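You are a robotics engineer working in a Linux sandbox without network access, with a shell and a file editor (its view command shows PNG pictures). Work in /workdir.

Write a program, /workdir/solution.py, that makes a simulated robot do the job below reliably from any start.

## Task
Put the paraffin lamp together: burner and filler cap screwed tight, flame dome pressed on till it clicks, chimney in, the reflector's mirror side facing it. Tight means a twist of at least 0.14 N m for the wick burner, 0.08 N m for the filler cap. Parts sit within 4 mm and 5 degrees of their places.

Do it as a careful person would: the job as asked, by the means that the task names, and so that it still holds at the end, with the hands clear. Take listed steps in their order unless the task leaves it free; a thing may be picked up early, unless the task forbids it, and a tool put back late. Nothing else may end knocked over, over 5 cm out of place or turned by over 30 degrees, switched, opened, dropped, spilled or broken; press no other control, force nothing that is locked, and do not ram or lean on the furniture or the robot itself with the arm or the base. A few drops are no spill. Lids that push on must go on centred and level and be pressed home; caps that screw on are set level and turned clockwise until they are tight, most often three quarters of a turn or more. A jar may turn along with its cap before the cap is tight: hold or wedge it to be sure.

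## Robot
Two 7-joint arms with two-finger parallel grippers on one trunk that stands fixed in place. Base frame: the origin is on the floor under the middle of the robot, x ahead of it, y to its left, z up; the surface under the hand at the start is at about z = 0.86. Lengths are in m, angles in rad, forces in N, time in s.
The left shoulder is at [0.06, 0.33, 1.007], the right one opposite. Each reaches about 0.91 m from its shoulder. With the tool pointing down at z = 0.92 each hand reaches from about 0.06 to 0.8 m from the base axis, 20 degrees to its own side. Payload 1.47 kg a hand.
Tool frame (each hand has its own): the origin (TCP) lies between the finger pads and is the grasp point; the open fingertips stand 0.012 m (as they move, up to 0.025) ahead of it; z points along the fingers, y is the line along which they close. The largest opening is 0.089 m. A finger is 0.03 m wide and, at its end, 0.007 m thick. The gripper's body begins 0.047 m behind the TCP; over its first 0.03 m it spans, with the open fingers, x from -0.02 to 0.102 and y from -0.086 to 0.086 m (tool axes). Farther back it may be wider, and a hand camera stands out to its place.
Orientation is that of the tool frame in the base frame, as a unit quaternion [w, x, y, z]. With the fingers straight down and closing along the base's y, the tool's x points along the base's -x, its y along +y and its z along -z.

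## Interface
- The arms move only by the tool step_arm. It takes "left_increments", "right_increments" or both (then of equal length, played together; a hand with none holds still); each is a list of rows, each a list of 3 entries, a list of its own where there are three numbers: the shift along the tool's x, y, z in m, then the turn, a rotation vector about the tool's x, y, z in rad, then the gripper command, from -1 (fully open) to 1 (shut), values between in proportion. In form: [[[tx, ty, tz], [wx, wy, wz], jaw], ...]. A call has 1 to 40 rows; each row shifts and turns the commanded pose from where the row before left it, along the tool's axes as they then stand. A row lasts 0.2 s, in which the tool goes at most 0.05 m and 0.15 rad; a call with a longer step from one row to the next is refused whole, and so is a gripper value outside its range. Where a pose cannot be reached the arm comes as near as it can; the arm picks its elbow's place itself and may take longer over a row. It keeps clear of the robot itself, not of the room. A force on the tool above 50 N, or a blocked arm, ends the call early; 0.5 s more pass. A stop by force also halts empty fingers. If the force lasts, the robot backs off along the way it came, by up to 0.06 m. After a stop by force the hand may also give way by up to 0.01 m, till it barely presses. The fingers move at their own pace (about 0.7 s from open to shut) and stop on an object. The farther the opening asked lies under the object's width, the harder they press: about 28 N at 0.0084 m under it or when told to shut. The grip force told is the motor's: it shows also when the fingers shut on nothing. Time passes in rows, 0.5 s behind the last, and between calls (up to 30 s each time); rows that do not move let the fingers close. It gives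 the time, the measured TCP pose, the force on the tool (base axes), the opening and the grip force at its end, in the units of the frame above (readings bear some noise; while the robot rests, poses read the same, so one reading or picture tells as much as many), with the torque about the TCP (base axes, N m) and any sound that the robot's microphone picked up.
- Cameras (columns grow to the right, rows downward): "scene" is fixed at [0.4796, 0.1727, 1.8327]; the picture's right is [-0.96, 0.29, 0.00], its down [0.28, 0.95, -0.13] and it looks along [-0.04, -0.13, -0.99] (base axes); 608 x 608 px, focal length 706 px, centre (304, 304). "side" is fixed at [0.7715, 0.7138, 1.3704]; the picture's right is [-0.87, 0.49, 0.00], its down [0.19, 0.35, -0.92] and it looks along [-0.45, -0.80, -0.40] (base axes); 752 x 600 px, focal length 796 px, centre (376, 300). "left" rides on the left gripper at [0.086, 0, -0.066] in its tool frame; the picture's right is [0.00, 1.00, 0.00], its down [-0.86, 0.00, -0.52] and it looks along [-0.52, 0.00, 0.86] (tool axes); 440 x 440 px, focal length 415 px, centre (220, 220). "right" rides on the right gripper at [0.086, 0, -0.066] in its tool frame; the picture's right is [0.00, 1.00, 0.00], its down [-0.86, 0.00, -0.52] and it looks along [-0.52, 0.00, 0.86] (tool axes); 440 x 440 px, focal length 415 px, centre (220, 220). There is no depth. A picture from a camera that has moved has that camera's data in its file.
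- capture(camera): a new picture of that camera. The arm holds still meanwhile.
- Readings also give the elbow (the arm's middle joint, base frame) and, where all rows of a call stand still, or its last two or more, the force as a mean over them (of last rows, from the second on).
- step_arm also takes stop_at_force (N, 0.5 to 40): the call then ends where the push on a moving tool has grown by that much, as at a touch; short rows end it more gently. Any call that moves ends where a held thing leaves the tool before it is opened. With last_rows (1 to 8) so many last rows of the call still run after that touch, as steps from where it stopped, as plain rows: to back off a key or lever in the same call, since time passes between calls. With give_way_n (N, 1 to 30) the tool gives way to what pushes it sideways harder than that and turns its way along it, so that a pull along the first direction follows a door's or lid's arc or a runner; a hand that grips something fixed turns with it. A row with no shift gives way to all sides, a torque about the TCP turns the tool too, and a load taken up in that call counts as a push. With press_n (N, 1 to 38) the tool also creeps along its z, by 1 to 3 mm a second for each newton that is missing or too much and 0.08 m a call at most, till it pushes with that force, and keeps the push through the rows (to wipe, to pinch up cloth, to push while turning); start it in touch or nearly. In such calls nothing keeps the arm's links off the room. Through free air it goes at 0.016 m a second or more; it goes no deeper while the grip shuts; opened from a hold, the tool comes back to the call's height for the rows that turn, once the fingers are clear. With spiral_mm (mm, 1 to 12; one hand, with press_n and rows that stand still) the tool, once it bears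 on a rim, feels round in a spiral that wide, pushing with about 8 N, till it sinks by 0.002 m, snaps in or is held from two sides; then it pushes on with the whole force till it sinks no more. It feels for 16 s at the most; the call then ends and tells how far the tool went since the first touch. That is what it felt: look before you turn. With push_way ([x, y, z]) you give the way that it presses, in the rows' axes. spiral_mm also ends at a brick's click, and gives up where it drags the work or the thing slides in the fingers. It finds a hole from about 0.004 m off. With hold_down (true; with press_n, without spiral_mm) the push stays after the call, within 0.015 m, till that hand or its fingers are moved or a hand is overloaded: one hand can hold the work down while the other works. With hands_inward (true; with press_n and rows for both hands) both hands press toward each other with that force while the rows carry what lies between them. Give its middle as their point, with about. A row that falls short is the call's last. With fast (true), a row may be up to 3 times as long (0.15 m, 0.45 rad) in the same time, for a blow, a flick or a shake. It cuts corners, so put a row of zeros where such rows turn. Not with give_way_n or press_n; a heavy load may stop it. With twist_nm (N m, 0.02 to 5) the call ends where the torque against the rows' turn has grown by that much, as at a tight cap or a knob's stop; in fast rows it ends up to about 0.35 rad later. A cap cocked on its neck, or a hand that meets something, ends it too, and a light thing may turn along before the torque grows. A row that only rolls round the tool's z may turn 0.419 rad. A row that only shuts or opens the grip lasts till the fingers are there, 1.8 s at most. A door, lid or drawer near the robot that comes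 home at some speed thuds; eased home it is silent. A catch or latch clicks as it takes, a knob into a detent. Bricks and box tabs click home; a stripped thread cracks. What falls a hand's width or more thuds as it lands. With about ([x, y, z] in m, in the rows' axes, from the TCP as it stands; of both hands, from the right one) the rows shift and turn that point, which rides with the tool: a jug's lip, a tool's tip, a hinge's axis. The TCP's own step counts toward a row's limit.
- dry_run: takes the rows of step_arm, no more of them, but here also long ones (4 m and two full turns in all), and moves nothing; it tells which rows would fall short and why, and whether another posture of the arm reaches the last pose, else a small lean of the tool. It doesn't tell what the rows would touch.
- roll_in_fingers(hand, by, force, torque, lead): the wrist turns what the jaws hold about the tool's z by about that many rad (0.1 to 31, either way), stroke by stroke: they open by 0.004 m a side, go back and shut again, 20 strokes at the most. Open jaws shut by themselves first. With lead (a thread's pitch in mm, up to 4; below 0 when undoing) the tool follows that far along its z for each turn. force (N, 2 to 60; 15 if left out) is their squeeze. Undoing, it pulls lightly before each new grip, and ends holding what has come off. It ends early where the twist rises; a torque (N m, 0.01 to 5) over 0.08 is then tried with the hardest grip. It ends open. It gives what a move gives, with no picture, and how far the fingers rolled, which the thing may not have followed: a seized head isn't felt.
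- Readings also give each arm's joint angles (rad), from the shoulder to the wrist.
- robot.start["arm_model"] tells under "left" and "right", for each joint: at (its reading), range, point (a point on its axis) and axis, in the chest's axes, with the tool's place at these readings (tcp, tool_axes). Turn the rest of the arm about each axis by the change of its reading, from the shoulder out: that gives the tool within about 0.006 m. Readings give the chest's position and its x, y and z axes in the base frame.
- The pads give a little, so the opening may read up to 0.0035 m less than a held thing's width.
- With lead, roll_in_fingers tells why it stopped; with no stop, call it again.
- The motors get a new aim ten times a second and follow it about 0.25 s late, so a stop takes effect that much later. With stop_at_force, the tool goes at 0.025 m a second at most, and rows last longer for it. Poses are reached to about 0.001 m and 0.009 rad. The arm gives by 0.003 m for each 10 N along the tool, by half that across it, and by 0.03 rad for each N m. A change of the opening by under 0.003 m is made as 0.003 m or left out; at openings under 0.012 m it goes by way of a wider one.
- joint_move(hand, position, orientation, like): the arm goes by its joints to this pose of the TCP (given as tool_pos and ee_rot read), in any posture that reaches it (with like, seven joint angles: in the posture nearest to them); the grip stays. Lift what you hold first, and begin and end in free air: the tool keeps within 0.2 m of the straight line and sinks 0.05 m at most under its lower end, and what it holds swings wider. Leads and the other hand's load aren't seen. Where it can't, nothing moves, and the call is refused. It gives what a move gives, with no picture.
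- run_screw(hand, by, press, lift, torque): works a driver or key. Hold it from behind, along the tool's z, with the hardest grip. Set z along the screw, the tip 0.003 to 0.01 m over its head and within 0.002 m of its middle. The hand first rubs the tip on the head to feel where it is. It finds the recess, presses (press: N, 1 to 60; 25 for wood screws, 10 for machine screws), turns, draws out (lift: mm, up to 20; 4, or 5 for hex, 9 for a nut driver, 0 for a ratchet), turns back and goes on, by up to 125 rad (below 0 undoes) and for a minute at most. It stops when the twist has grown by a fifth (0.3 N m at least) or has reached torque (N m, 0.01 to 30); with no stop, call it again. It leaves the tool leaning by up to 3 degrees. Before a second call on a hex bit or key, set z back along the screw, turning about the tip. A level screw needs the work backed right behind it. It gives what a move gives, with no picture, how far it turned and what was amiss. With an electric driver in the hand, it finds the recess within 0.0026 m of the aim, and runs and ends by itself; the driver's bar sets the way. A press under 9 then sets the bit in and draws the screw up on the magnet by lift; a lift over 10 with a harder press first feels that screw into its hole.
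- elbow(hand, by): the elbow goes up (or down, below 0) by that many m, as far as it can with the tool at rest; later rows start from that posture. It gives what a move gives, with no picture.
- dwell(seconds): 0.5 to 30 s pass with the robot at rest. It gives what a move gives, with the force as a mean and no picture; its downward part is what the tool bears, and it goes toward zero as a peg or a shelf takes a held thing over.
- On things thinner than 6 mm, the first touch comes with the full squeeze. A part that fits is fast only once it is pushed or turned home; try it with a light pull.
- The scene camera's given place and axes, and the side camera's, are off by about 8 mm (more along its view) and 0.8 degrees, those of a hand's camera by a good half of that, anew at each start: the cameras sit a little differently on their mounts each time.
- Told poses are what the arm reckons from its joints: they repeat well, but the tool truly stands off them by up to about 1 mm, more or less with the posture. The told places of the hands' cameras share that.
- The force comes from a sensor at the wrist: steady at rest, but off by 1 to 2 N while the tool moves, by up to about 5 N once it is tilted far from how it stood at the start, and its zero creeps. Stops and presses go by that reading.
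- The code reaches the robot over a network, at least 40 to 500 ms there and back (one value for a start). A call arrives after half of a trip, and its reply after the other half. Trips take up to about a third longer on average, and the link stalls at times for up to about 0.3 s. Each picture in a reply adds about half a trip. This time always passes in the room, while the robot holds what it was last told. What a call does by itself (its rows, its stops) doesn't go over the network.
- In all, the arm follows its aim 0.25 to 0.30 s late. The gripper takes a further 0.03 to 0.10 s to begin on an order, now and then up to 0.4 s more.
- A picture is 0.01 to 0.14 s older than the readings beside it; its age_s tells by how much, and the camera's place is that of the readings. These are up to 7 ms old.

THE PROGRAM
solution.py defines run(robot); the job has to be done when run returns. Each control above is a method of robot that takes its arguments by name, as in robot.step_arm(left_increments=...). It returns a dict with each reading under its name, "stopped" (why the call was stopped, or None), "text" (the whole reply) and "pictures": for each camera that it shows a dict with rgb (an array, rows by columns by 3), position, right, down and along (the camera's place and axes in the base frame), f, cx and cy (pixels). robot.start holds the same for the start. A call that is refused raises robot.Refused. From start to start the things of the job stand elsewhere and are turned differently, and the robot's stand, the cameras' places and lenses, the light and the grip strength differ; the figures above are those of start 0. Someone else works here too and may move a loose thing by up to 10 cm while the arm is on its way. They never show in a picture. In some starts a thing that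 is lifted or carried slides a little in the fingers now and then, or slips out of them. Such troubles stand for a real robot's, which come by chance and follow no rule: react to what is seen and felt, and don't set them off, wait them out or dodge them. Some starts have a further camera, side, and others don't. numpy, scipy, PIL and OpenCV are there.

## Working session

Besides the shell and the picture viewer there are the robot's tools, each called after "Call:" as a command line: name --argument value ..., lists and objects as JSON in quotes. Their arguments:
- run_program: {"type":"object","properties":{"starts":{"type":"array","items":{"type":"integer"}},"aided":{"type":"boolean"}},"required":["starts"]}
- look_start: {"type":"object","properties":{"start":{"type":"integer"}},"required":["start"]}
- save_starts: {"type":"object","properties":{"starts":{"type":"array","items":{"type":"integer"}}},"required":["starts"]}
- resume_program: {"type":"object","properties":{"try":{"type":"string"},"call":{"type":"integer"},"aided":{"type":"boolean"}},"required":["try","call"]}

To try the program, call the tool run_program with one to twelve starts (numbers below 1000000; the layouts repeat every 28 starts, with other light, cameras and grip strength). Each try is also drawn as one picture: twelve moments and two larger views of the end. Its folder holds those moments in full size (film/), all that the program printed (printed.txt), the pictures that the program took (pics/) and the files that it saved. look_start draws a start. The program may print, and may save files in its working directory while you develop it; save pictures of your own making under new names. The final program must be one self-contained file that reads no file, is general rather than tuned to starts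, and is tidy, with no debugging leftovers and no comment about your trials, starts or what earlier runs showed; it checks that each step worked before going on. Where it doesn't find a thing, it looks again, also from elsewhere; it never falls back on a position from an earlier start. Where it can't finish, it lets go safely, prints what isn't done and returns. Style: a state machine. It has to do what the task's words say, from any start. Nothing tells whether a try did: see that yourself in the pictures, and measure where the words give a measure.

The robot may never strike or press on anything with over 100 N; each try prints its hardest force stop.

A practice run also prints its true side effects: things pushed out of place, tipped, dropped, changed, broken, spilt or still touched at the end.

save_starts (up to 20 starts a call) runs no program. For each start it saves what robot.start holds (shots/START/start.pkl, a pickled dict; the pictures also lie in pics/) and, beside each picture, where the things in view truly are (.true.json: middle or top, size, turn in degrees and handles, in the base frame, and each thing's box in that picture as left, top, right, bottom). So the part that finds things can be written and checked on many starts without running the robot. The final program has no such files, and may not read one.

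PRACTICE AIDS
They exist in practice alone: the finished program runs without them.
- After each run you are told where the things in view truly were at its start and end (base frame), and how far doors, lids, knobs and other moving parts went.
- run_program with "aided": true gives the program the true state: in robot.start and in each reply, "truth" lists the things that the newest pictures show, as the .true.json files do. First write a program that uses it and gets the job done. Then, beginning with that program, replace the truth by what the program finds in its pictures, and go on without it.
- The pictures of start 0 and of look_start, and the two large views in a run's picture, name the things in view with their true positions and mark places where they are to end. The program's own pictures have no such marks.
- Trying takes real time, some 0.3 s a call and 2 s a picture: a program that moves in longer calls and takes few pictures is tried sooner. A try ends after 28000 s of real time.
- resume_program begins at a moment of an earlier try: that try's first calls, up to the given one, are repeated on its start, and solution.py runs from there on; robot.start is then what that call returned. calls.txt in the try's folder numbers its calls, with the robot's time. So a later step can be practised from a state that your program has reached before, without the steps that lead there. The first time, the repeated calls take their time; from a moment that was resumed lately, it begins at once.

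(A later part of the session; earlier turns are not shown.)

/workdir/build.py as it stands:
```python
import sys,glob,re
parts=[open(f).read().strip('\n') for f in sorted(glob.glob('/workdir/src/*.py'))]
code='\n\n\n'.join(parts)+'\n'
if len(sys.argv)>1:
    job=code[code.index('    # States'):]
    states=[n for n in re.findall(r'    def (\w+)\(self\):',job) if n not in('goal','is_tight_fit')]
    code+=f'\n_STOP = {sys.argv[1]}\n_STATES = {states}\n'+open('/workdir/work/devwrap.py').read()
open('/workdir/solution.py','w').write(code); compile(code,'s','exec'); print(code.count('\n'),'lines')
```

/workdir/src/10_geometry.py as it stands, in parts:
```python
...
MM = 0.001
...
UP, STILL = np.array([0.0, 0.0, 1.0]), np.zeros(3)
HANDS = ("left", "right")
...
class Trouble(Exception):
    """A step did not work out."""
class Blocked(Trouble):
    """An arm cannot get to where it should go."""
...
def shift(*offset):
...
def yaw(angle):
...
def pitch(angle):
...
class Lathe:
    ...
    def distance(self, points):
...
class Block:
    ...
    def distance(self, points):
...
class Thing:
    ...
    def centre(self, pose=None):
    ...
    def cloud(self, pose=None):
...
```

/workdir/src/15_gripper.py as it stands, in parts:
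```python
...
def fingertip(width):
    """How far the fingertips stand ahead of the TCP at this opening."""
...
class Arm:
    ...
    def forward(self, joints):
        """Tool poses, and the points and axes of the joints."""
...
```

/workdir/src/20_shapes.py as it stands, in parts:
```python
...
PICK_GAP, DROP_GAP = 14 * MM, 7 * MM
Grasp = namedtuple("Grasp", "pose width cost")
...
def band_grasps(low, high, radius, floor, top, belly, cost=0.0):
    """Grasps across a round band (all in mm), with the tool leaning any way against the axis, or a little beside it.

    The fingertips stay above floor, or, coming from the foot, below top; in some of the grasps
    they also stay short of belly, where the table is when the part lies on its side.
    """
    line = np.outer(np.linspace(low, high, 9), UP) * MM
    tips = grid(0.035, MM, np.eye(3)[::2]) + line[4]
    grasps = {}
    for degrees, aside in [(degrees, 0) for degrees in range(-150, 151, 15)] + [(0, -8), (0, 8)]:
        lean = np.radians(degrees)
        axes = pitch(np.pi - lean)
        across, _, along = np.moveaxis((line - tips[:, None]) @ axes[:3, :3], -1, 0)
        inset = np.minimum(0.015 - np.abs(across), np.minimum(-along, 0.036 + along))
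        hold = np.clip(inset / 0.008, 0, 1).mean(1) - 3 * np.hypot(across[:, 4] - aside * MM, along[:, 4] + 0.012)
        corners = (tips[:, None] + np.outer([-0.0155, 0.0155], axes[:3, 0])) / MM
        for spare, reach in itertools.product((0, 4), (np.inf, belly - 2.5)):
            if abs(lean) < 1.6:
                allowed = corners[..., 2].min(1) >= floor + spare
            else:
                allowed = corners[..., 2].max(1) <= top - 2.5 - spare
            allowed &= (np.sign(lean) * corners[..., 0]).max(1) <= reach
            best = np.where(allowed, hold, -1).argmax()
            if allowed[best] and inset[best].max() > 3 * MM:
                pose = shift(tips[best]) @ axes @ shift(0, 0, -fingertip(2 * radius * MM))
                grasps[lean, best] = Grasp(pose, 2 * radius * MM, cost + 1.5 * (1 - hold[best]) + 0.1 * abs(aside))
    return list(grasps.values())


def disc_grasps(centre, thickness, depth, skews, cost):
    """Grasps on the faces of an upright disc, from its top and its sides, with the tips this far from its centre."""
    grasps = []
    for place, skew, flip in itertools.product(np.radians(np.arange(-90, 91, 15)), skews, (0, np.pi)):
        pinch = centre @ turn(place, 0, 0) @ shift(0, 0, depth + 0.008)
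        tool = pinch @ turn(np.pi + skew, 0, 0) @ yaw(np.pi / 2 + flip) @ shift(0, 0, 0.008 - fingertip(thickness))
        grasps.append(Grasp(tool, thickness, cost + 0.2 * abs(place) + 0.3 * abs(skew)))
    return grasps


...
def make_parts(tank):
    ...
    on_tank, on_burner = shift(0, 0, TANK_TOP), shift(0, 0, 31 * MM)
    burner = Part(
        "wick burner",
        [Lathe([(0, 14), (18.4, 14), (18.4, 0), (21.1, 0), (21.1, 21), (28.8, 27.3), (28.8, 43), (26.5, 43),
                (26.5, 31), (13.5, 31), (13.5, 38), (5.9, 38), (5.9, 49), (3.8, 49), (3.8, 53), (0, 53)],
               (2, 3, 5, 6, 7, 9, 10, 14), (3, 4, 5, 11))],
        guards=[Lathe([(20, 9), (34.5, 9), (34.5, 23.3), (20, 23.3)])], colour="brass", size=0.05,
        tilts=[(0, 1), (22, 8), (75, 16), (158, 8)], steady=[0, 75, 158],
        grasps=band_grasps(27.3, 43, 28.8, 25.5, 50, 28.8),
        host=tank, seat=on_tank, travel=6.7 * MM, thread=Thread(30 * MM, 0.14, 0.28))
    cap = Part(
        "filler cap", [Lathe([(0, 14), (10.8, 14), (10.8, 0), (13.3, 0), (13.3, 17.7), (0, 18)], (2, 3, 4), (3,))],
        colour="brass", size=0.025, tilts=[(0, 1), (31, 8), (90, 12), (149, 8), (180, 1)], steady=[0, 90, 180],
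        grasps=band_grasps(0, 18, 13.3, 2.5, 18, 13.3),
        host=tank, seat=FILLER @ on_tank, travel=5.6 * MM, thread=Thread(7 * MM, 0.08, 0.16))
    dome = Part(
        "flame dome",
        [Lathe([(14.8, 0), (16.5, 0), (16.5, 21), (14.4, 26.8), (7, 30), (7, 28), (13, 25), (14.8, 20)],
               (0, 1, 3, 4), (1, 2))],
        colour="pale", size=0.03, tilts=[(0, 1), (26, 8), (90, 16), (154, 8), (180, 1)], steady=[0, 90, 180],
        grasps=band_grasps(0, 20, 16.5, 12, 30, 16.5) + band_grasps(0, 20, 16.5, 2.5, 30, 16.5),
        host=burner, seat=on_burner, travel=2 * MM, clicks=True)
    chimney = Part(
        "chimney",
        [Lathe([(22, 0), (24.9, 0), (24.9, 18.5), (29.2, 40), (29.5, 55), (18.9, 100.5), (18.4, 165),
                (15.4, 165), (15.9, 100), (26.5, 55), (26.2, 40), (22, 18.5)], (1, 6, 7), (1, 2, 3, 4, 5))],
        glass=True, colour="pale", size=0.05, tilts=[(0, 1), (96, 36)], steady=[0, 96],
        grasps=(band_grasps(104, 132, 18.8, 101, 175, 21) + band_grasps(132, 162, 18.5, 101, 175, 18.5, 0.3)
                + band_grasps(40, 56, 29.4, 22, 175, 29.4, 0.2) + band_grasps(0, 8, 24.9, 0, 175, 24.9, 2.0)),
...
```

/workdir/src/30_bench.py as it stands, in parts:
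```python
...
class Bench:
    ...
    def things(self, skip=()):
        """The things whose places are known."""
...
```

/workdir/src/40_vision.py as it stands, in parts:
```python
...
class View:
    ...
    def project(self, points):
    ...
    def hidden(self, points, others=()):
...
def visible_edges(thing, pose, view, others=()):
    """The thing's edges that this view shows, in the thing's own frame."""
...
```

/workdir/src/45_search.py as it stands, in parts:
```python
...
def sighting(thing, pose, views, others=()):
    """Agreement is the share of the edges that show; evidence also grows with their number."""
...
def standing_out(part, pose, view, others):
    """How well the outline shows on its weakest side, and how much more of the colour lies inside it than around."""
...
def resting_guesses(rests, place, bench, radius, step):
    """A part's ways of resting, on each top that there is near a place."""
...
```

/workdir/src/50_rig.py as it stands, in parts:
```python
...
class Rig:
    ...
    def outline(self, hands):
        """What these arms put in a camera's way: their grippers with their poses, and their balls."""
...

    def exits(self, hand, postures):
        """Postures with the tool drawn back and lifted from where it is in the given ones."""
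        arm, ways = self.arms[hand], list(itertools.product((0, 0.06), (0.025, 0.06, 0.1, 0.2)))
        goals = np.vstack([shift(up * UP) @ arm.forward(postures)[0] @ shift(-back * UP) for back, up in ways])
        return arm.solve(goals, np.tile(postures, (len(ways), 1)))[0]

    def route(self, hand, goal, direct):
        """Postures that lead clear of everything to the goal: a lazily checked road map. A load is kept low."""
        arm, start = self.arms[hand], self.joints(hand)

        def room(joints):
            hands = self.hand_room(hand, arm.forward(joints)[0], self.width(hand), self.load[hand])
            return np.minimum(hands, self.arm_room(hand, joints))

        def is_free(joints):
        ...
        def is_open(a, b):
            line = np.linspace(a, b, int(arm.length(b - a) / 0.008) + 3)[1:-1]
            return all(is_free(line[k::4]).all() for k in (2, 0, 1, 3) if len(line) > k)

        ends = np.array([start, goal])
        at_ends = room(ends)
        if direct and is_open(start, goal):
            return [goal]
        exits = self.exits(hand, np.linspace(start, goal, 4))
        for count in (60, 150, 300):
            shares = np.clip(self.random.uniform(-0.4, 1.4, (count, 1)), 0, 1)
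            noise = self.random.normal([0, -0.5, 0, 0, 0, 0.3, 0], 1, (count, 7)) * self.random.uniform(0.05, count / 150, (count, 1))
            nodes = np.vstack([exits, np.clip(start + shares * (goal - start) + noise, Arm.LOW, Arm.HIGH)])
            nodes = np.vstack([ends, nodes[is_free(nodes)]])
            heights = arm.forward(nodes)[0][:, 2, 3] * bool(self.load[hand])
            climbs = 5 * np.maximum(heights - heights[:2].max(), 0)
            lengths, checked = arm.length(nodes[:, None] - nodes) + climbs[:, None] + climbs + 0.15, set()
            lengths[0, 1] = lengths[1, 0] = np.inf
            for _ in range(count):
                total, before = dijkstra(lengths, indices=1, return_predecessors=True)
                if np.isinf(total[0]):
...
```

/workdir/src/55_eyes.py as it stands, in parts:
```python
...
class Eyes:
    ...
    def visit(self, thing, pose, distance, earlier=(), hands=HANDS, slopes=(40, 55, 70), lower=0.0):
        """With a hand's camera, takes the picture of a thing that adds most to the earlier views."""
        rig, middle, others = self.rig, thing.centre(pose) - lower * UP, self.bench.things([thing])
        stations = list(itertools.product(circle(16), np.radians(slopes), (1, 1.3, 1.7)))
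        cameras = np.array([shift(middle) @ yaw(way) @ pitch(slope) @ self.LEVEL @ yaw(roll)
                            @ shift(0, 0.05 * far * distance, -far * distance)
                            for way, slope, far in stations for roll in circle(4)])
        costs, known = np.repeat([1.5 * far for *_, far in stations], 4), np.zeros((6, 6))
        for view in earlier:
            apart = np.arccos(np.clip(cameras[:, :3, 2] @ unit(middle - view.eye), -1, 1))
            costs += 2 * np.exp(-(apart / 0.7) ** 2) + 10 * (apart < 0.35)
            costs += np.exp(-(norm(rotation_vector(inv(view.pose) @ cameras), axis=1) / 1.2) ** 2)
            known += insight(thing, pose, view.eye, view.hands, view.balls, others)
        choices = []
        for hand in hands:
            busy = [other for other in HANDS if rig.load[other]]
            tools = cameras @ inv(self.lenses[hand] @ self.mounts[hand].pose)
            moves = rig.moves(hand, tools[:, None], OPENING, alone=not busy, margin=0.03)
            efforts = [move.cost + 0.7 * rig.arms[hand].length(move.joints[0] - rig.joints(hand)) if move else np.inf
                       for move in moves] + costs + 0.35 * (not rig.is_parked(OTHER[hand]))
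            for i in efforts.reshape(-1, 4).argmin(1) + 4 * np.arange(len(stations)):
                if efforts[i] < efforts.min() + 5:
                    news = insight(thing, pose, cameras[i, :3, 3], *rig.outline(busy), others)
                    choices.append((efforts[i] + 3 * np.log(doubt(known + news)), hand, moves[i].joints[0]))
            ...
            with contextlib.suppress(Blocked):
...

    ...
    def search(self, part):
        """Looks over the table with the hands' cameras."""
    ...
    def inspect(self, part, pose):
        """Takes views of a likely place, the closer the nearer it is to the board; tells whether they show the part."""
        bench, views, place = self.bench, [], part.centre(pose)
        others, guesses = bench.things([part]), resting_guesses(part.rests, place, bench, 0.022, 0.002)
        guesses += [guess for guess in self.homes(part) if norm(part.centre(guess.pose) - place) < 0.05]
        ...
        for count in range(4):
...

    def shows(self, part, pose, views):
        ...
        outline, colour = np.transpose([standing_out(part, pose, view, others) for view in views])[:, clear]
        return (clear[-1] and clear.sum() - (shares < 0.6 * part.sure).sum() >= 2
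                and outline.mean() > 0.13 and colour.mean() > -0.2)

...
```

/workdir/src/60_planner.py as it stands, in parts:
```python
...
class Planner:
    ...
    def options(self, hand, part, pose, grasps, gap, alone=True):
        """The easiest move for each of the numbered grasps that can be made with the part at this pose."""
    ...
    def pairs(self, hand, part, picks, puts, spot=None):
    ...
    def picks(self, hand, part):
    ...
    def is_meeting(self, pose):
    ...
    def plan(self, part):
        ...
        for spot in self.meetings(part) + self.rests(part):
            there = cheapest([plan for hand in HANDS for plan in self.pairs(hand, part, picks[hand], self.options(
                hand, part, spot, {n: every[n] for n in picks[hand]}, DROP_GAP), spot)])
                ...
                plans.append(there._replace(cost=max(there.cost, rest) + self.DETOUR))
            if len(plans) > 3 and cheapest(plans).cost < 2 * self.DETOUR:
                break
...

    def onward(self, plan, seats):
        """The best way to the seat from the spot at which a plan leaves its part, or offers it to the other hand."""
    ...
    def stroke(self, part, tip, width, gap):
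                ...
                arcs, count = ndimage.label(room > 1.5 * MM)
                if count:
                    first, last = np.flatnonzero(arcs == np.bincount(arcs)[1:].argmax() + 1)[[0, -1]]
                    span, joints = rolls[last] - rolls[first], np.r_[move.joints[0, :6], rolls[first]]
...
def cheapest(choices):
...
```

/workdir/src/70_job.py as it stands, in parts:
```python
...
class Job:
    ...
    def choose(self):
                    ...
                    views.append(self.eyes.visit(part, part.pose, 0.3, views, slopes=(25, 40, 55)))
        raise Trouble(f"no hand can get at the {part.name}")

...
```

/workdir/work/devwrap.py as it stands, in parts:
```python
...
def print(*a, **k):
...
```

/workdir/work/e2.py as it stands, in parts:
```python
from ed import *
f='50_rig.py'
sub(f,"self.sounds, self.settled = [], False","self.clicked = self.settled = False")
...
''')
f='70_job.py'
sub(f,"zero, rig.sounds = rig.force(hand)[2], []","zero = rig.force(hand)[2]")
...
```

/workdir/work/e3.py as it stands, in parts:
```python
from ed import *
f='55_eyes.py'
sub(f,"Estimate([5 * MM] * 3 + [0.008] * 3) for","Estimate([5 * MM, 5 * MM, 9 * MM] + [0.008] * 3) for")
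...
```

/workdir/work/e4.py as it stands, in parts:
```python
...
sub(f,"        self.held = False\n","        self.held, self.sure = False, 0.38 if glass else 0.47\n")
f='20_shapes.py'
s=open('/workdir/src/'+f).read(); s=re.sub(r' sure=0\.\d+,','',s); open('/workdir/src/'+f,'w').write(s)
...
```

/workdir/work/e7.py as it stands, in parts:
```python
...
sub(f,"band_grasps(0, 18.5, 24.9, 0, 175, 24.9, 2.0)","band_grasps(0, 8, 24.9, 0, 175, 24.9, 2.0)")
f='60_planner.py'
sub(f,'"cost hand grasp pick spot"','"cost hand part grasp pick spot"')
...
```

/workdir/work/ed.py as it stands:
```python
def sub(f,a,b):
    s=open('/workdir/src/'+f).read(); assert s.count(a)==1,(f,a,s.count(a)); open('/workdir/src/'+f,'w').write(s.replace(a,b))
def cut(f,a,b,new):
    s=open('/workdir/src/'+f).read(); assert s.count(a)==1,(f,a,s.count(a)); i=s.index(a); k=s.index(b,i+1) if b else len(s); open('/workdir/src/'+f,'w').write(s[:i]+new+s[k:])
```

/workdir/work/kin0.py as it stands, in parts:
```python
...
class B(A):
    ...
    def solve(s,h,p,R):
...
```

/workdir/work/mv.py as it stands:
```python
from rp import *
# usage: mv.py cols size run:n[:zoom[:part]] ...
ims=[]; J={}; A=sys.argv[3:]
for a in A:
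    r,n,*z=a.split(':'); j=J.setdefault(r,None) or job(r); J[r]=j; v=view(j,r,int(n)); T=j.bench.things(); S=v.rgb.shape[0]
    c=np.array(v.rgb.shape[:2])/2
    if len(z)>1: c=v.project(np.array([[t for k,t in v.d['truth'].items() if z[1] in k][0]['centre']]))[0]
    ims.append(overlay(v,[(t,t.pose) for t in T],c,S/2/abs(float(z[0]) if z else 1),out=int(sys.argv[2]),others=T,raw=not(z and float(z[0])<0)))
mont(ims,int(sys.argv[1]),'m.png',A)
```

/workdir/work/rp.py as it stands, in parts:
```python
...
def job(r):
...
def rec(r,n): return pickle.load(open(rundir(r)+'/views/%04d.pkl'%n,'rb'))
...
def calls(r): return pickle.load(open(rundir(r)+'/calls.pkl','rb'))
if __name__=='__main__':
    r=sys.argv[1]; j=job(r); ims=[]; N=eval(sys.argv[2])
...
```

```bash
cd /workdir/work; export OMP_NUM_THREADS=1; cat > e1.py <<'E'
from ed import *
cut('60_planner.py','''            there = cheapest([plan for hand in HANDS''','''            if len(plans) > 3''','''            plans += self.via(part, spot, picks, seats)
''')
sub('60_planner.py','''    def onward(self, plan, seats):''','''    def via(self, part, spot, picks, seats):
        """The best plan, if any, that brings the part to this spot; its cost counts the way on from there."""
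        plans = []
        for hand in HANDS:
            puts = self.options(hand, part, spot, {n: part.grasps[n] for n in picks[hand]}, DROP_GAP)
            plans += self.pairs(hand, part, picks[hand], puts, spot)
        for plan in sorted(plans, key=lambda plan: plan.cost)[:6]:
            onward = self.onward(plan, seats)
            if onward or not self.is_meeting(spot):
                rest = onward.cost if onward else plan.cost + 10 * self.DETOUR
                return [plan._replace(cost=max(plan.cost, rest) + self.DETOUR)]
        return []

    def onward(self, plan, seats):''')
cut('50_rig.py','''    def exits(self''','''    def route(''','''    def exits(self, hand, postures, scatter):
        """Postures with the tool drawn back and lifted, more or less straight, from where it is in the given ones."""
        arm, ways = self.arms[hand], list(itertools.product((0, 0.06), (0.025, 0.06, 0.1, 0.2)))
        goals = np.vstack([shift(up * self.random.normal(UP, scatter)) @ arm.forward(postures)[0] @ shift(-back * UP)
                           for back, up in ways])
        return arm.solve(goals, np.tile(postures, (len(ways), 1)))[0]

''')
sub('50_rig.py','''        exits = self.exits(hand, np.linspace(start, goal, 4))
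        for count in (60, 150, 300):
''','''        for count in (60, 150, 300):
            exits = [self.exits(hand, np.linspace(start, goal, 4), scatter) for scatter in np.linspace(0, 0.8, count // 35)]
''')
sub('50_rig.py','np.vstack([exits, np.clip(','np.vstack([*exits, np.clip(')
sub('20_shapes.py','range(-150, 151, 15)','range(-165, 181, 15)')
sub('20_shapes.py','''def disc_grasps(''','''def end_grasps(length, cost):
    """Grasps on the two ends of a short round part, with the tips beyond its axis."""
    return [Grasp(shift(0, 0, length / 2) @ pitch(np.pi / 2) @ yaw(flip) @ shift(0, 0, beyond * MM - fingertip(length)),
                  length, cost - 0.3 * beyond) for flip in (-np.pi / 2, np.pi / 2) for beyond in (2, 5, 9)]


def disc_grasps(''')
sub('20_shapes.py','grasps=band_grasps(27.3, 43, 28.8, 25.5, 50, 28.8),','grasps=band_grasps(27.3, 43, 28.8, 25.5, 50, 28.8) + band_grasps(0, 8, 21.1, 0, 10, 21.1, 3.0),')
sub('20_shapes.py','grasps=band_grasps(0, 18, 13.3, 2.5, 18, 13.3),','grasps=band_grasps(0, 18, 13.3, 2.5, 18, 13.3) + end_grasps(18 * MM, 6.0),')
sub('20_shapes.py','grasps=band_grasps(0, 20, 16.5, 12, 30, 16.5) + band_grasps(0, 20, 16.5, 2.5, 30, 16.5),','''grasps=(band_grasps(0, 20, 16.5, 12, 30, 16.5) + band_grasps(0, 20, 16.5, 2.5, 30, 16.5)
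                + end_grasps(30 * MM, 6.0)),''')
sub('55_eyes.py','resting_guesses(part.rests, place, bench, 0.022, 0.002)','resting_guesses(part.rests, place, bench, 0.03 + 0.4 * part.radius, 0.002)')
sub('55_eyes.py','''            if count:
                loose''','''            if count >= (1 if part.hint is None else 2):
                loose''')
sub('55_eyes.py','''        return (clear[-1] and clear.sum() - (shares < 0.6 * part.sure).sum() >= 2
                and outline.mean() > 0.13 and colour.mean() > -0.2)''','''        overlap = -min(other.distance(part.cloud(pose), guards=False).min() for other in others)
        return (clear[-1] and clear.sum() - (shares < 0.6 * part.sure).sum() >= 2
                and outline.mean() > 0.13 and colour.mean() > -0.2 and (overlap < 7 * MM or not part.is_round))''')
sub('55_eyes.py','''        for view in earlier:
            apart''','''        costs += self.rig.random.uniform(0, 0.3, len(costs))
        for view in earlier:
            apart''')
sub('70_job.py','''        raise Trouble(f"no hand can get at the {part.name}")''','''        part.lost = not part.held
        raise Trouble(f"no hand can get at the {part.name}")''')
E
python e1.py; python t26.py 020_100:120:0 020_104:1458:2 020_105:235:1 019_61:240:1 019_54:688:1 020_102:660:4; sed -n '/^class Thing/,$p' ../src/10_geometry.py | head -50; cat d4.py
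```

```text
020_100:120:0 0131.pkl [ 0.796 -0.193  0.885]
   1 {'left': 0, 'right': 0} 5 None 0
   0.9 {'left': 0, 'right': 4} 5 ('right', 8.7, 0.042, array([ 0.87, -0.25, -0.42]), array([ 0.44, -0.26,  0.88])) 8
020_104:1458:2 1458.pkl [ 0.673 -0.163  0.876]
   1 {'left': 0, 'right': 4} 5 ('right', 8.7, 0.03, array([ 0.13,  0.48, -0.87]), array([0.43, 0.13, 0.88])) 5
020_105:235:1 0235.pkl [ 0.594 -0.128  0.884]
   1 {'left': 0, 'right': 5} 5 ('right', 8.4, 0.018, array([ 0.01,  0.  , -1.  ]), array([0.43, 0.03, 0.87])) 5
019_61:240:1 0240.pkl [0.588 0.007 0.881]
   1 {'left': 12, 'right': 14} 5 ('right', 8.2, 0.027, array([-0.14,  0.48, -0.87]), array([0.34, 0.33, 0.87])) 6
019_54:688:1 0688.pkl [ 0.512 -0.409  0.873]
   1 {'left': 0, 'right': 6} 5 ('right', 8.3, 0.018, array([-0.01,  0.  , -1.  ]), array([0.41, 0.09, 0.87])) 5
020_102:660:4 0668.pkl [0.836 0.311 0.875]
   1 {'left': 0, 'right': 0} 5 None 0
   0.9 {'left': 10, 'right': 0} 5 ('left', 6.1, 0.02, array([ 0.61,  0.08, -0.79]), array([0.38, 0.  , 1.  ])) 4
class Thing:
    """Bodies that move together. Its guards count for collisions but are not looked for.

    Sure is the share of its edges that a good picture shows.
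    """

    def __init__(self, name, bodies, guards=(), glass=False, pose=None):
        self.name, self.bodies, self.guards, self.glass, self.pose = name, list(bodies), list(guards), glass, pose
        self.held, self.sure = False, 0.38 if glass else 0.47
        self.points = np.vstack([body.surface(12 * MM) for body in self.bodies + self.guards])
        self.middle = (self.points.min(0) + self.points.max(0)) / 2
        self.radius = norm(self.points - self.middle, axis=1).max()

    def centre(self, pose=None):
        return carry(self.pose if pose is None else pose, self.middle)[..., 0, :]

    def cloud(self, pose=None):
        return carry(self.pose if pose is None else pose, self.points)

    def distance(self, points, pose=None, within=0.12, guards=True):
        """Distances to the thing; far points get that to its bounding sphere."""
        local = carry(inv(self.pose if pose is None else pose), points)
        result = norm(local - self.middle, axis=-1) - self.radius
        near = result < within
        if near.any():
            result[near] = np.min([b.distance(local[near]) for b in self.bodies + self.guards * guards], axis=0)
        return result

    def hides(self, points, eye, pose=None, margin=-0.3 * MM):
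        """Which of the points it hides from the eye."""
        if not len(points):
            return np.zeros(0, bool)
        ways, lengths = unit(eye - points), norm(eye - points, axis=1)
        along = ((self.centre(pose) - points) * ways).sum(1)
        miss = norm(points + along[:, None] * ways - self.centre(pose), axis=1)
        chord = np.sqrt(np.maximum(self.radius ** 2 - miss ** 2, 0))
        first, last = np.maximum(along - chord, 0.8 * MM), np.minimum(along + chord, lengths - 0.03)
        hidden = last > first
        steps = first[hidden, None] + (last - first)[hidden, None] * np.linspace(0, 1, 40) ** 2
        rays = points[hidden, None] + steps[..., None] * ways[hidden, None]
        hidden[hidden] = (self.distance(rays, pose, guards=False) < margin).any(1)
        return hidden

    def edges(self, pose, eye, spacing):
        """Points and tangents of the edges that the eye sees, in the thing's own frame."""
        eye = carry(inv(pose), eye)[0]
        points, tangents = join_edges([body.edges(eye, spacing) for body in self.bodies], np.eye(4))
        if self.glass:
            return points, tangents
        seen = ~self.hides(points, eye, np.eye(4))
from rp import *
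S=pickle.load(open('shows0.pkl','rb'))+pickle.load(open('shows1.pkl','rb')); J={}; lo={}
for s in S:
    r=s['r']
    if r not in J: J={r:job(r)}
    j=J[r]; b=j.bench; p=[t for t in b.parts if t.name==s['name']][0]; V=[view(j,r,n,True) for n in s['views']]
    for v,c in zip(V,s['slack']): v.slack.change=c; v.update()
    ok=j.eyes.shows(p,s['pose'],V); O=b.things([p]); F=np.array([[sighting(p,s['pose'],[v],O).agreement,*standing_out(p,s['pose'],v,O)] for v in V])
    if ok: lo.setdefault(p.name,[]).append(F[:,1:].mean(0))
    if ok!=(s['err']<0.006): print(ok,p.name,r,s['views'],round(s['err']*1000),F.T.round(2).tolist())
for k,x in lo.items(): print(k,np.sort(x,0)[:4].T.round(2).tolist())
```

```bash
cd /workdir/work; export OMP_NUM_THREADS=1; cat > d6.py <<'E'
from rp import *
import re,os
def replay(j,r,p,N,place):
    V=[view(j,r,n,True) for n in N]; it=iter(V); p.pose=None
    def visit(*a,**k):
        try: return next(it)
        except StopIteration: raise Blocked('')
    j.eyes.visit=visit
    try: return j.eyes.inspect(p,shift(place-p.middle))
    except Blocked: return None
if __name__=='__main__':
  rng=np.random.default_rng(0); D=sorted(glob.glob('/workdir/runs/0*/log.txt')); D=[d for d in D if d.split('/')[-2][:3] in('017','019','020')][int(sys.argv[1])::2]; T={}; n=0
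  for d in D:
    r=d.split('/')[-2].replace('start',''); j=job(r)
    for line in open(d):
        if 'CHOOSE' in line: break
        m=re.search(r'shows (.*) True (\[\(.*\)\]) at \[(.*?)\]',line)
        if not m: continue
        p=[t for t in j.bench.parts if t.name==m[1]][0]; N=[x[0] for x in eval(m[2])]; c=np.array(m[3].split(),float); t0=time.time()
        ok=replay(j,r,p,N,c+rng.uniform(-0.025,0.025,3)*[1,1,0]); T.setdefault(p.name,[]).append(time.time()-t0); n+=1
        if not ok or norm(p.centre()-c)>0.002: print(r,p.name,m[2],ok,ok and ((p.centre()-c)*1000).round(1),flush=True)
  print(n,{k:round(float(np.mean(v)),1) for k,v in T.items()})
E
python d6.py 0 > o1.txt 2>&1 & python d6.py 1 > o2.txt 2>&1; wait; cat o1.txt o2.txt
```

```text
65 {'reflector': 11.1, 'chimney': 9.9, 'wick burner': 6.0, 'flame dome': 3.0, 'filler cap': 1.8}
017_9 chimney [(54, 0.34), (57, 0.31)] True [-7.2  0.5  1.2]
65 {'reflector': 9.7, 'chimney': 9.8, 'wick burner': 6.9, 'flame dome': 2.7, 'filler cap': 2.3}
```

```bash
cd /workdir/work; export OMP_NUM_THREADS=1; grep "shows chimney" ../runs/017_start9/log.txt | head -1| cut -c1-170; cat > d7.py <<'E'
from d6 import *
for r,k,N,c,hint in [('020_103',2,[507,511,514],[0.5968,-0.1863,0.889],1),('020_103',2,[726,729],[0.6533,0.1341,0.8878],0),('020_103',2,[489,493],[0.1911,-0.303,0.8775],0),('020_107',4,[925,928,932],[0.7087,0.1683,0.8702],1),('019_54',0,[108,576,580],[0.6263,-0.2756,0.8993],1)]+[('017_9',3,[54,57],None,0)]*5:
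    j=job(r); p=j.bench.parts[k]; p.hint=np.eye(4) if hint else None; t0=time.time()
    t=np.array([x for n,x in rec(r,N[-1])['truth'].items() if p.name in n][0]['centre']); c=t+np.random.uniform(-.02,.02,3)*[1,1,0] if c is None else c
    ok=replay(j,r,p,N,np.array(c)); print(r,p.name,ok,ok and ((p.centre()-t)*1000).round(1),round(time.time()-t0))
E
python d7.py; python mv.py 2 600 017_9:54 017_9:57
```

```text
 126.5   shows chimney True [(54, 0.34), (57, 0.31)] at [0.4653 0.383  0.8856] tilt 95.1 | err [ 5.3  1.  -1.4] tt 96
020_103 flame dome True [-0.1 -1.5 -1.6] 9
020_103 flame dome None None 2
020_103 flame dome True [-409.4  -88.6  -12.9] 1
020_107 reflector True [-0.9  0.1  1.6] 72
019_54 wick burner True [-1.8 -0.1  2.5] 31
017_9 chimney None None 6
017_9 chimney None None 6
017_9 chimney None None 6
017_9 chimney True [-1.3  1.4  0.2] 6
017_9 chimney None None 6
```

```bash
cd /workdir/work; export OMP_NUM_THREADS=1; cat > d7.py <<'E'
from d6 import *
r='020_103'; j=job(r); p=j.bench.parts[2]; replay(j,r,p,[489,493],np.array([0.1911,-0.303,0.8775])); T=p.pose; O=j.bench.things([p])
for n in (489,493):
    v=view(j,r,n,True); s=sighting(p,T,[v],O); print(n,v.project(p.centre(T)),len(visible_edges(p,T,v,O)[0]),s.agreement,s.evidence,v.hidden(p.cloud(T),O).mean(),standing_out(p,T,v,O))
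E
python d7.py; grep -n "def visible_edges" -A14 ../src/40_vision.py; grep -n "def hidden" -A18 ../src/40_vision.py
```

```text
489 [227.1283 211.8508] 104 0.5240636559224943 5.595468663330083 0.0 (np.float64(0.322493968247442), np.float64(0.28987697416031666))
493 [206.219  190.1731] 128 0.5500546766669281 6.46167937386218 0.0 (np.float64(-0.005552455720820408), np.float64(0.2751076040172167))
114:def visible_edges(thing, pose, view, others=()):
115-    """The thing's edges that this view shows, in the thing's own frame."""
116-    points, tangents = thing.edges(pose, view.eye, 3 * view.pixel_size(thing.centre(pose)))
117-    placed = carry(pose, points)
118-    seen = view.shows(view.project(placed))
119-    seen[seen] = ~view.hidden(placed[seen], [other for other in others if other is not thing])
120-    return points[seen], tangents[seen]
121-
122-
123-def leverage(frame, points, gradients):
124-    """How residuals with these gradients change when the points shift and turn in the frame."""
125-    local = gradients @ frame[:3, :3]
126-    return np.c_[local, np.cross(carry(inv(frame), points), local)]
127-
128-
62:    def hidden(self, points, others=()):
63-        return concealed(points, self.eye, self.hands, self.balls, [thing for thing in others if not thing.glass])
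64-
65-    def grain(self, blur):
66-        """At each pixel, how clear an edge is and which way it runs (as a doubled angle)."""
67-        if blur not in self.grains:
68-            tones = cv2.GaussianBlur(self.tones, (0, 0), blur / 3)
69-            dy, dx = np.gradient(tones * (1 + blur) ** 0.5, axis=(0, 1))
70-            tensor = np.dstack([(dx * dx - dy * dy).sum(2), 2 * (dx * dy).sum(2), (dx * dx + dy * dy).sum(2)])
71-            tensor = cv2.GaussianBlur(tensor, (0, 0), blur * 0.6)
72-            self.grains[blur] = np.pad(tensor[1:-1, 1:-1, :2] / (tensor[1:-1, 1:-1, 2:] + 60), ((1, 1), (1, 1), (0, 0)))
73-        return self.grains[blur]
74-
75-    def normals(self, points, tangents):
76-        along = unit(self.project(points + 1e-4 * tangents) - self.project(points))
77-        return along[:, ::-1] * [1, -1]
78-
79-    def votes(self, points, tangents, offsets, blur):
80-        """For each offset and point: how clearly an edge runs along the tangent there, and whether it is in view."""
```

```bash
cd /workdir/work; export OMP_NUM_THREADS=1; python - <<'E'
from ed import *
sub('55_eyes.py','''        return (clear[-1] and clear.sum() - (shares < 0.6 * part.sure).sum() >= 2
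                and outline.mean() > 0.13 and colour.mean() > -0.2 and (overlap < 7 * MM or not part.is_round))''','''        return (clear[-1] and clear.sum() - (shares < 0.6 * part.sure).sum() >= 2 and colour.mean() > -0.2
                and outline.mean() > 0.42 / len(views) and (overlap < 7 * MM or not part.is_round))''')
E
python d4.py | cut -c1-200 | tail -n 22; cd ..; rm -rf runs/016* runs/018*; rm -rf runs/0*/pics; cp -r src work/bak/src8; python build.py
```

```text
False flame dome 016_31 [91, 94] 4 [[0.35, 0.38], [0.3, 0.24], [0.73, 0.72]]
False flame dome 017_31 [72, 75, 80] 5 [[0.35, 0.37, 0.36], [0.13, 0.21, 0.35], [0.78, 0.71, 0.69]]
False filler cap 017_16 [175, 178] 1 [[0.58, 0.38], [0.64, 0.32], [0.37, 0.68]]
False filler cap 017_16 [197, 200] 2 [[0.33, 0.31], [0.29, 0.33], [0.5, 0.48]]
False flame dome 017_20 [69, 72] 1 [[0.51, 0.46], [0.24, 0.12], [0.38, 0.3]]
False filler cap 017_9 [182, 186] 2 [[0.55, 0.35], [0.47, 0.3], [0.61, 0.71]]
False filler cap 018_33 [77, 81] 2 [[0.73, 0.39], [0.74, 0.33], [0.84, 0.5]]
chimney [[0.27, 0.3, 0.36, 0.41], [0.28, 0.31, 0.31, 0.32]]
reflector [[0.3, 0.3, 0.32, 0.36], [0.06, 0.08, 0.1, 0.11]]
wick burner [[0.28, 0.4, 0.41, 0.43], [0.5, 0.5, 0.57, 0.58]]
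flame dome [[0.26, 0.27, 0.28, 0.29], [0.2, 0.36, 0.41, 0.44]]
filler cap [[0.25, 0.36, 0.4, 0.41], [0.55, 0.55, 0.61, 0.61]]
2066 lines
```

Call:
run_program --starts '[112,113,114]' --aided false

```text
start 112: the program ran to its end; ended at 902 s after 426 calls; force stops 0; side effects: none; picture: runs/021_start112/film.png
truly, at the start (base frame, m): lamp chimney middle [0.474, 0.283, 0.954], turned -158.0 degrees; lamp reflector middle [0.595, 0.23, 0.95], turned -90.0 degrees; filler cap middle [0.689, -0.075, 0.869], turned -75.0 degrees; wick burner middle [0.505, -0.113, 0.898], turned 146.0 degrees; flame dome middle [0.433, -0.164, 0.88], turned -8.0 degrees; lamp tank middle [0.497, 0.075, 0.913], turned -90.0 degrees; coffee caddy middle [0.565, 0.62, 0.903], turned -90.0 degrees; wiping cloth middle [0.493, -0.383, 0.863], its own corners [[0.415, -0.299, 0.866], [0.41, -0.456, 0.863], [0.567, -0.464, 0.865], [0.572, -0.306, 0.863]], 100% lying open; lamp board middle [0.522, 0.075, 0.88], turned -90.0 degrees; mug middle [0.636, -0.347, 0.906], turned -70.0 degrees; soda bottle middle [0.76, -0.1, 0.96], turned -90.0 degrees
truly, at the end (base frame, m): lamp chimney middle [0.499, 0.073, 1.04], turned -175.0 degrees; lamp reflector middle [0.554, 0.071, 1.004], turned -91.0 degrees; filler cap middle [0.498, 0.014, 0.936], turned 138.0 degrees; wick burner middle [0.498, 0.075, 0.954], turned -162.0 degrees; flame dome middle [0.499, 0.072, 0.973], turned -30.0 degrees
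truly, parts that move: nut cracker lever turns from -75 (shut) to 4 (open) degrees: -75 at the start, -75 to -75 on the way, -75 at the end; filter tap turns from 0 (shut) to 90 (open) degrees: 0 at the start, 0 to 0 on the way, 0 at the end; soda maker head turns from 0 (shut) to 80 (open) degrees: 80 at the start, 80 to 80 on the way, 80 at the end; pressing cup slides from 0 (shut) to 82 (open) mm: -0 at the start, -0 to -0 on the way, -0 at the end
The lamp is together.

start 113: the program ran to its end; ended at 948 s after 444 calls; force stops 0; side effects: none; picture: runs/021_start113/film.png
truly, at the start (base frame, m): lamp chimney middle [0.618, 0.151, 0.954], turned -76.0 degrees; lamp reflector middle [0.695, 0.13, 0.95], turned -90.0 degrees; filler cap middle [0.71, -0.059, 0.881], turned -38.0 degrees; wick burner middle [0.528, -0.241, 0.898], turned -13.0 degrees; flame dome middle [0.599, -0.207, 0.887], turned -19.0 degrees; lamp tank middle [0.597, -0.025, 0.913], turned -90.0 degrees
truly, at the end (base frame, m): lamp chimney middle [0.598, -0.025, 1.04], turned -112.0 degrees; lamp reflector middle [0.653, -0.027, 1.004], turned -91.0 degrees; filler cap middle [0.596, -0.083, 0.936], turned -116.0 degrees; wick burner middle [0.6, -0.026, 0.954], turned 71.0 degrees; flame dome middle [0.597, -0.025, 0.973], turned 0.0 degrees
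truly, parts that move: nut cracker lever turns from -75 (shut) to 4 (open) degrees: -75 at the start, -75 to -75 on the way, -75 at the end; soda maker head turns from 0 (shut) to 80 (open) degrees: 80 at the start, 80 to 80 on the way, 80 at the end; pressing cup slides from 0 (shut) to 82 (open) mm: -0 at the start, -0 to -0 on the way, -0 at the end
Setback: the fingers missed the flame dome.
The lamp is together.

start 114: the program ran to its end; ended at 774 s after 403 calls; force stops 0; side effects: none; picture: runs/021_start114/film.png
truly, at the start (base frame, m): lamp chimney middle [0.361, 0.178, 0.886], turned 86.0 degrees; lamp reflector middle [0.695, 0.18, 0.95], turned -90.0 degrees; filler cap middle [0.638, 0.213, 0.881], turned -11.0 degrees; wick burner middle [0.538, -0.214, 0.892], turned -9.0 degrees; flame dome middle [0.695, -0.211, 0.881], turned -137.0 degrees; lamp tank middle [0.597, 0.025, 0.913], turned -90.0 degrees
truly, at the end (base frame, m): lamp chimney middle [0.597, 0.024, 1.04], turned -76.0 degrees; lamp reflector middle [0.653, 0.022, 1.004], turned -91.0 degrees; filler cap middle [0.596, -0.034, 0.936], turned -147.0 degrees; wick burner middle [0.6, 0.022, 0.954], turned 46.0 degrees; flame dome middle [0.598, 0.024, 0.973], turned -91.0 degrees
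truly, parts that move: middle table drawer slides from 0 (shut) to 312 (open) mm: 0 at the start, 0 to 0 on the way, 0 at the end; nut cracker lever turns from -75 (shut) to 4 (open) degrees: -75 at the start, -75 to -75 on the way, -75 at the end; filter tap turns from 0 (shut) to 90 (open) degrees: 0 at the start, 0 to 0 on the way, 0 at the end; soda maker head turns from 0 (shut) to 80 (open) degrees: 80 at the start, 80 to 80 on the way, 80 at the end; right table drawer slides from 0 (shut) to 312 (open) mm: 0 at the start, 0 to 0 on the way, 0 at the end; pressing cup slides from 0 (shut) to 82 (open) mm: -0 at the start, -0 to -0 on the way, -0 at the end
The lamp is together.
```

```bash
cd /workdir && ls && wc -l src/* solution.py && python build.py && md5sum solution.py && awk 'length>125' solution.py | wc -l
```

```text
build.py
pics
runs
shots
solution.py
src
start0
tools
work
   249 src/10_geometry.py
   117 src/15_gripper.py
   184 src/20_shapes.py
    99 src/30_bench.py
   182 src/40_vision.py
    42 src/42_colours.py
    95 src/45_search.py
   326 src/50_rig.py
   295 src/55_eyes.py
   135 src/60_planner.py
   322 src/70_job.py
  2066 solution.py
  4112 total
2066 lines
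7837c4ce225df3ace2f6ccad518945fa  solution.py
5
```

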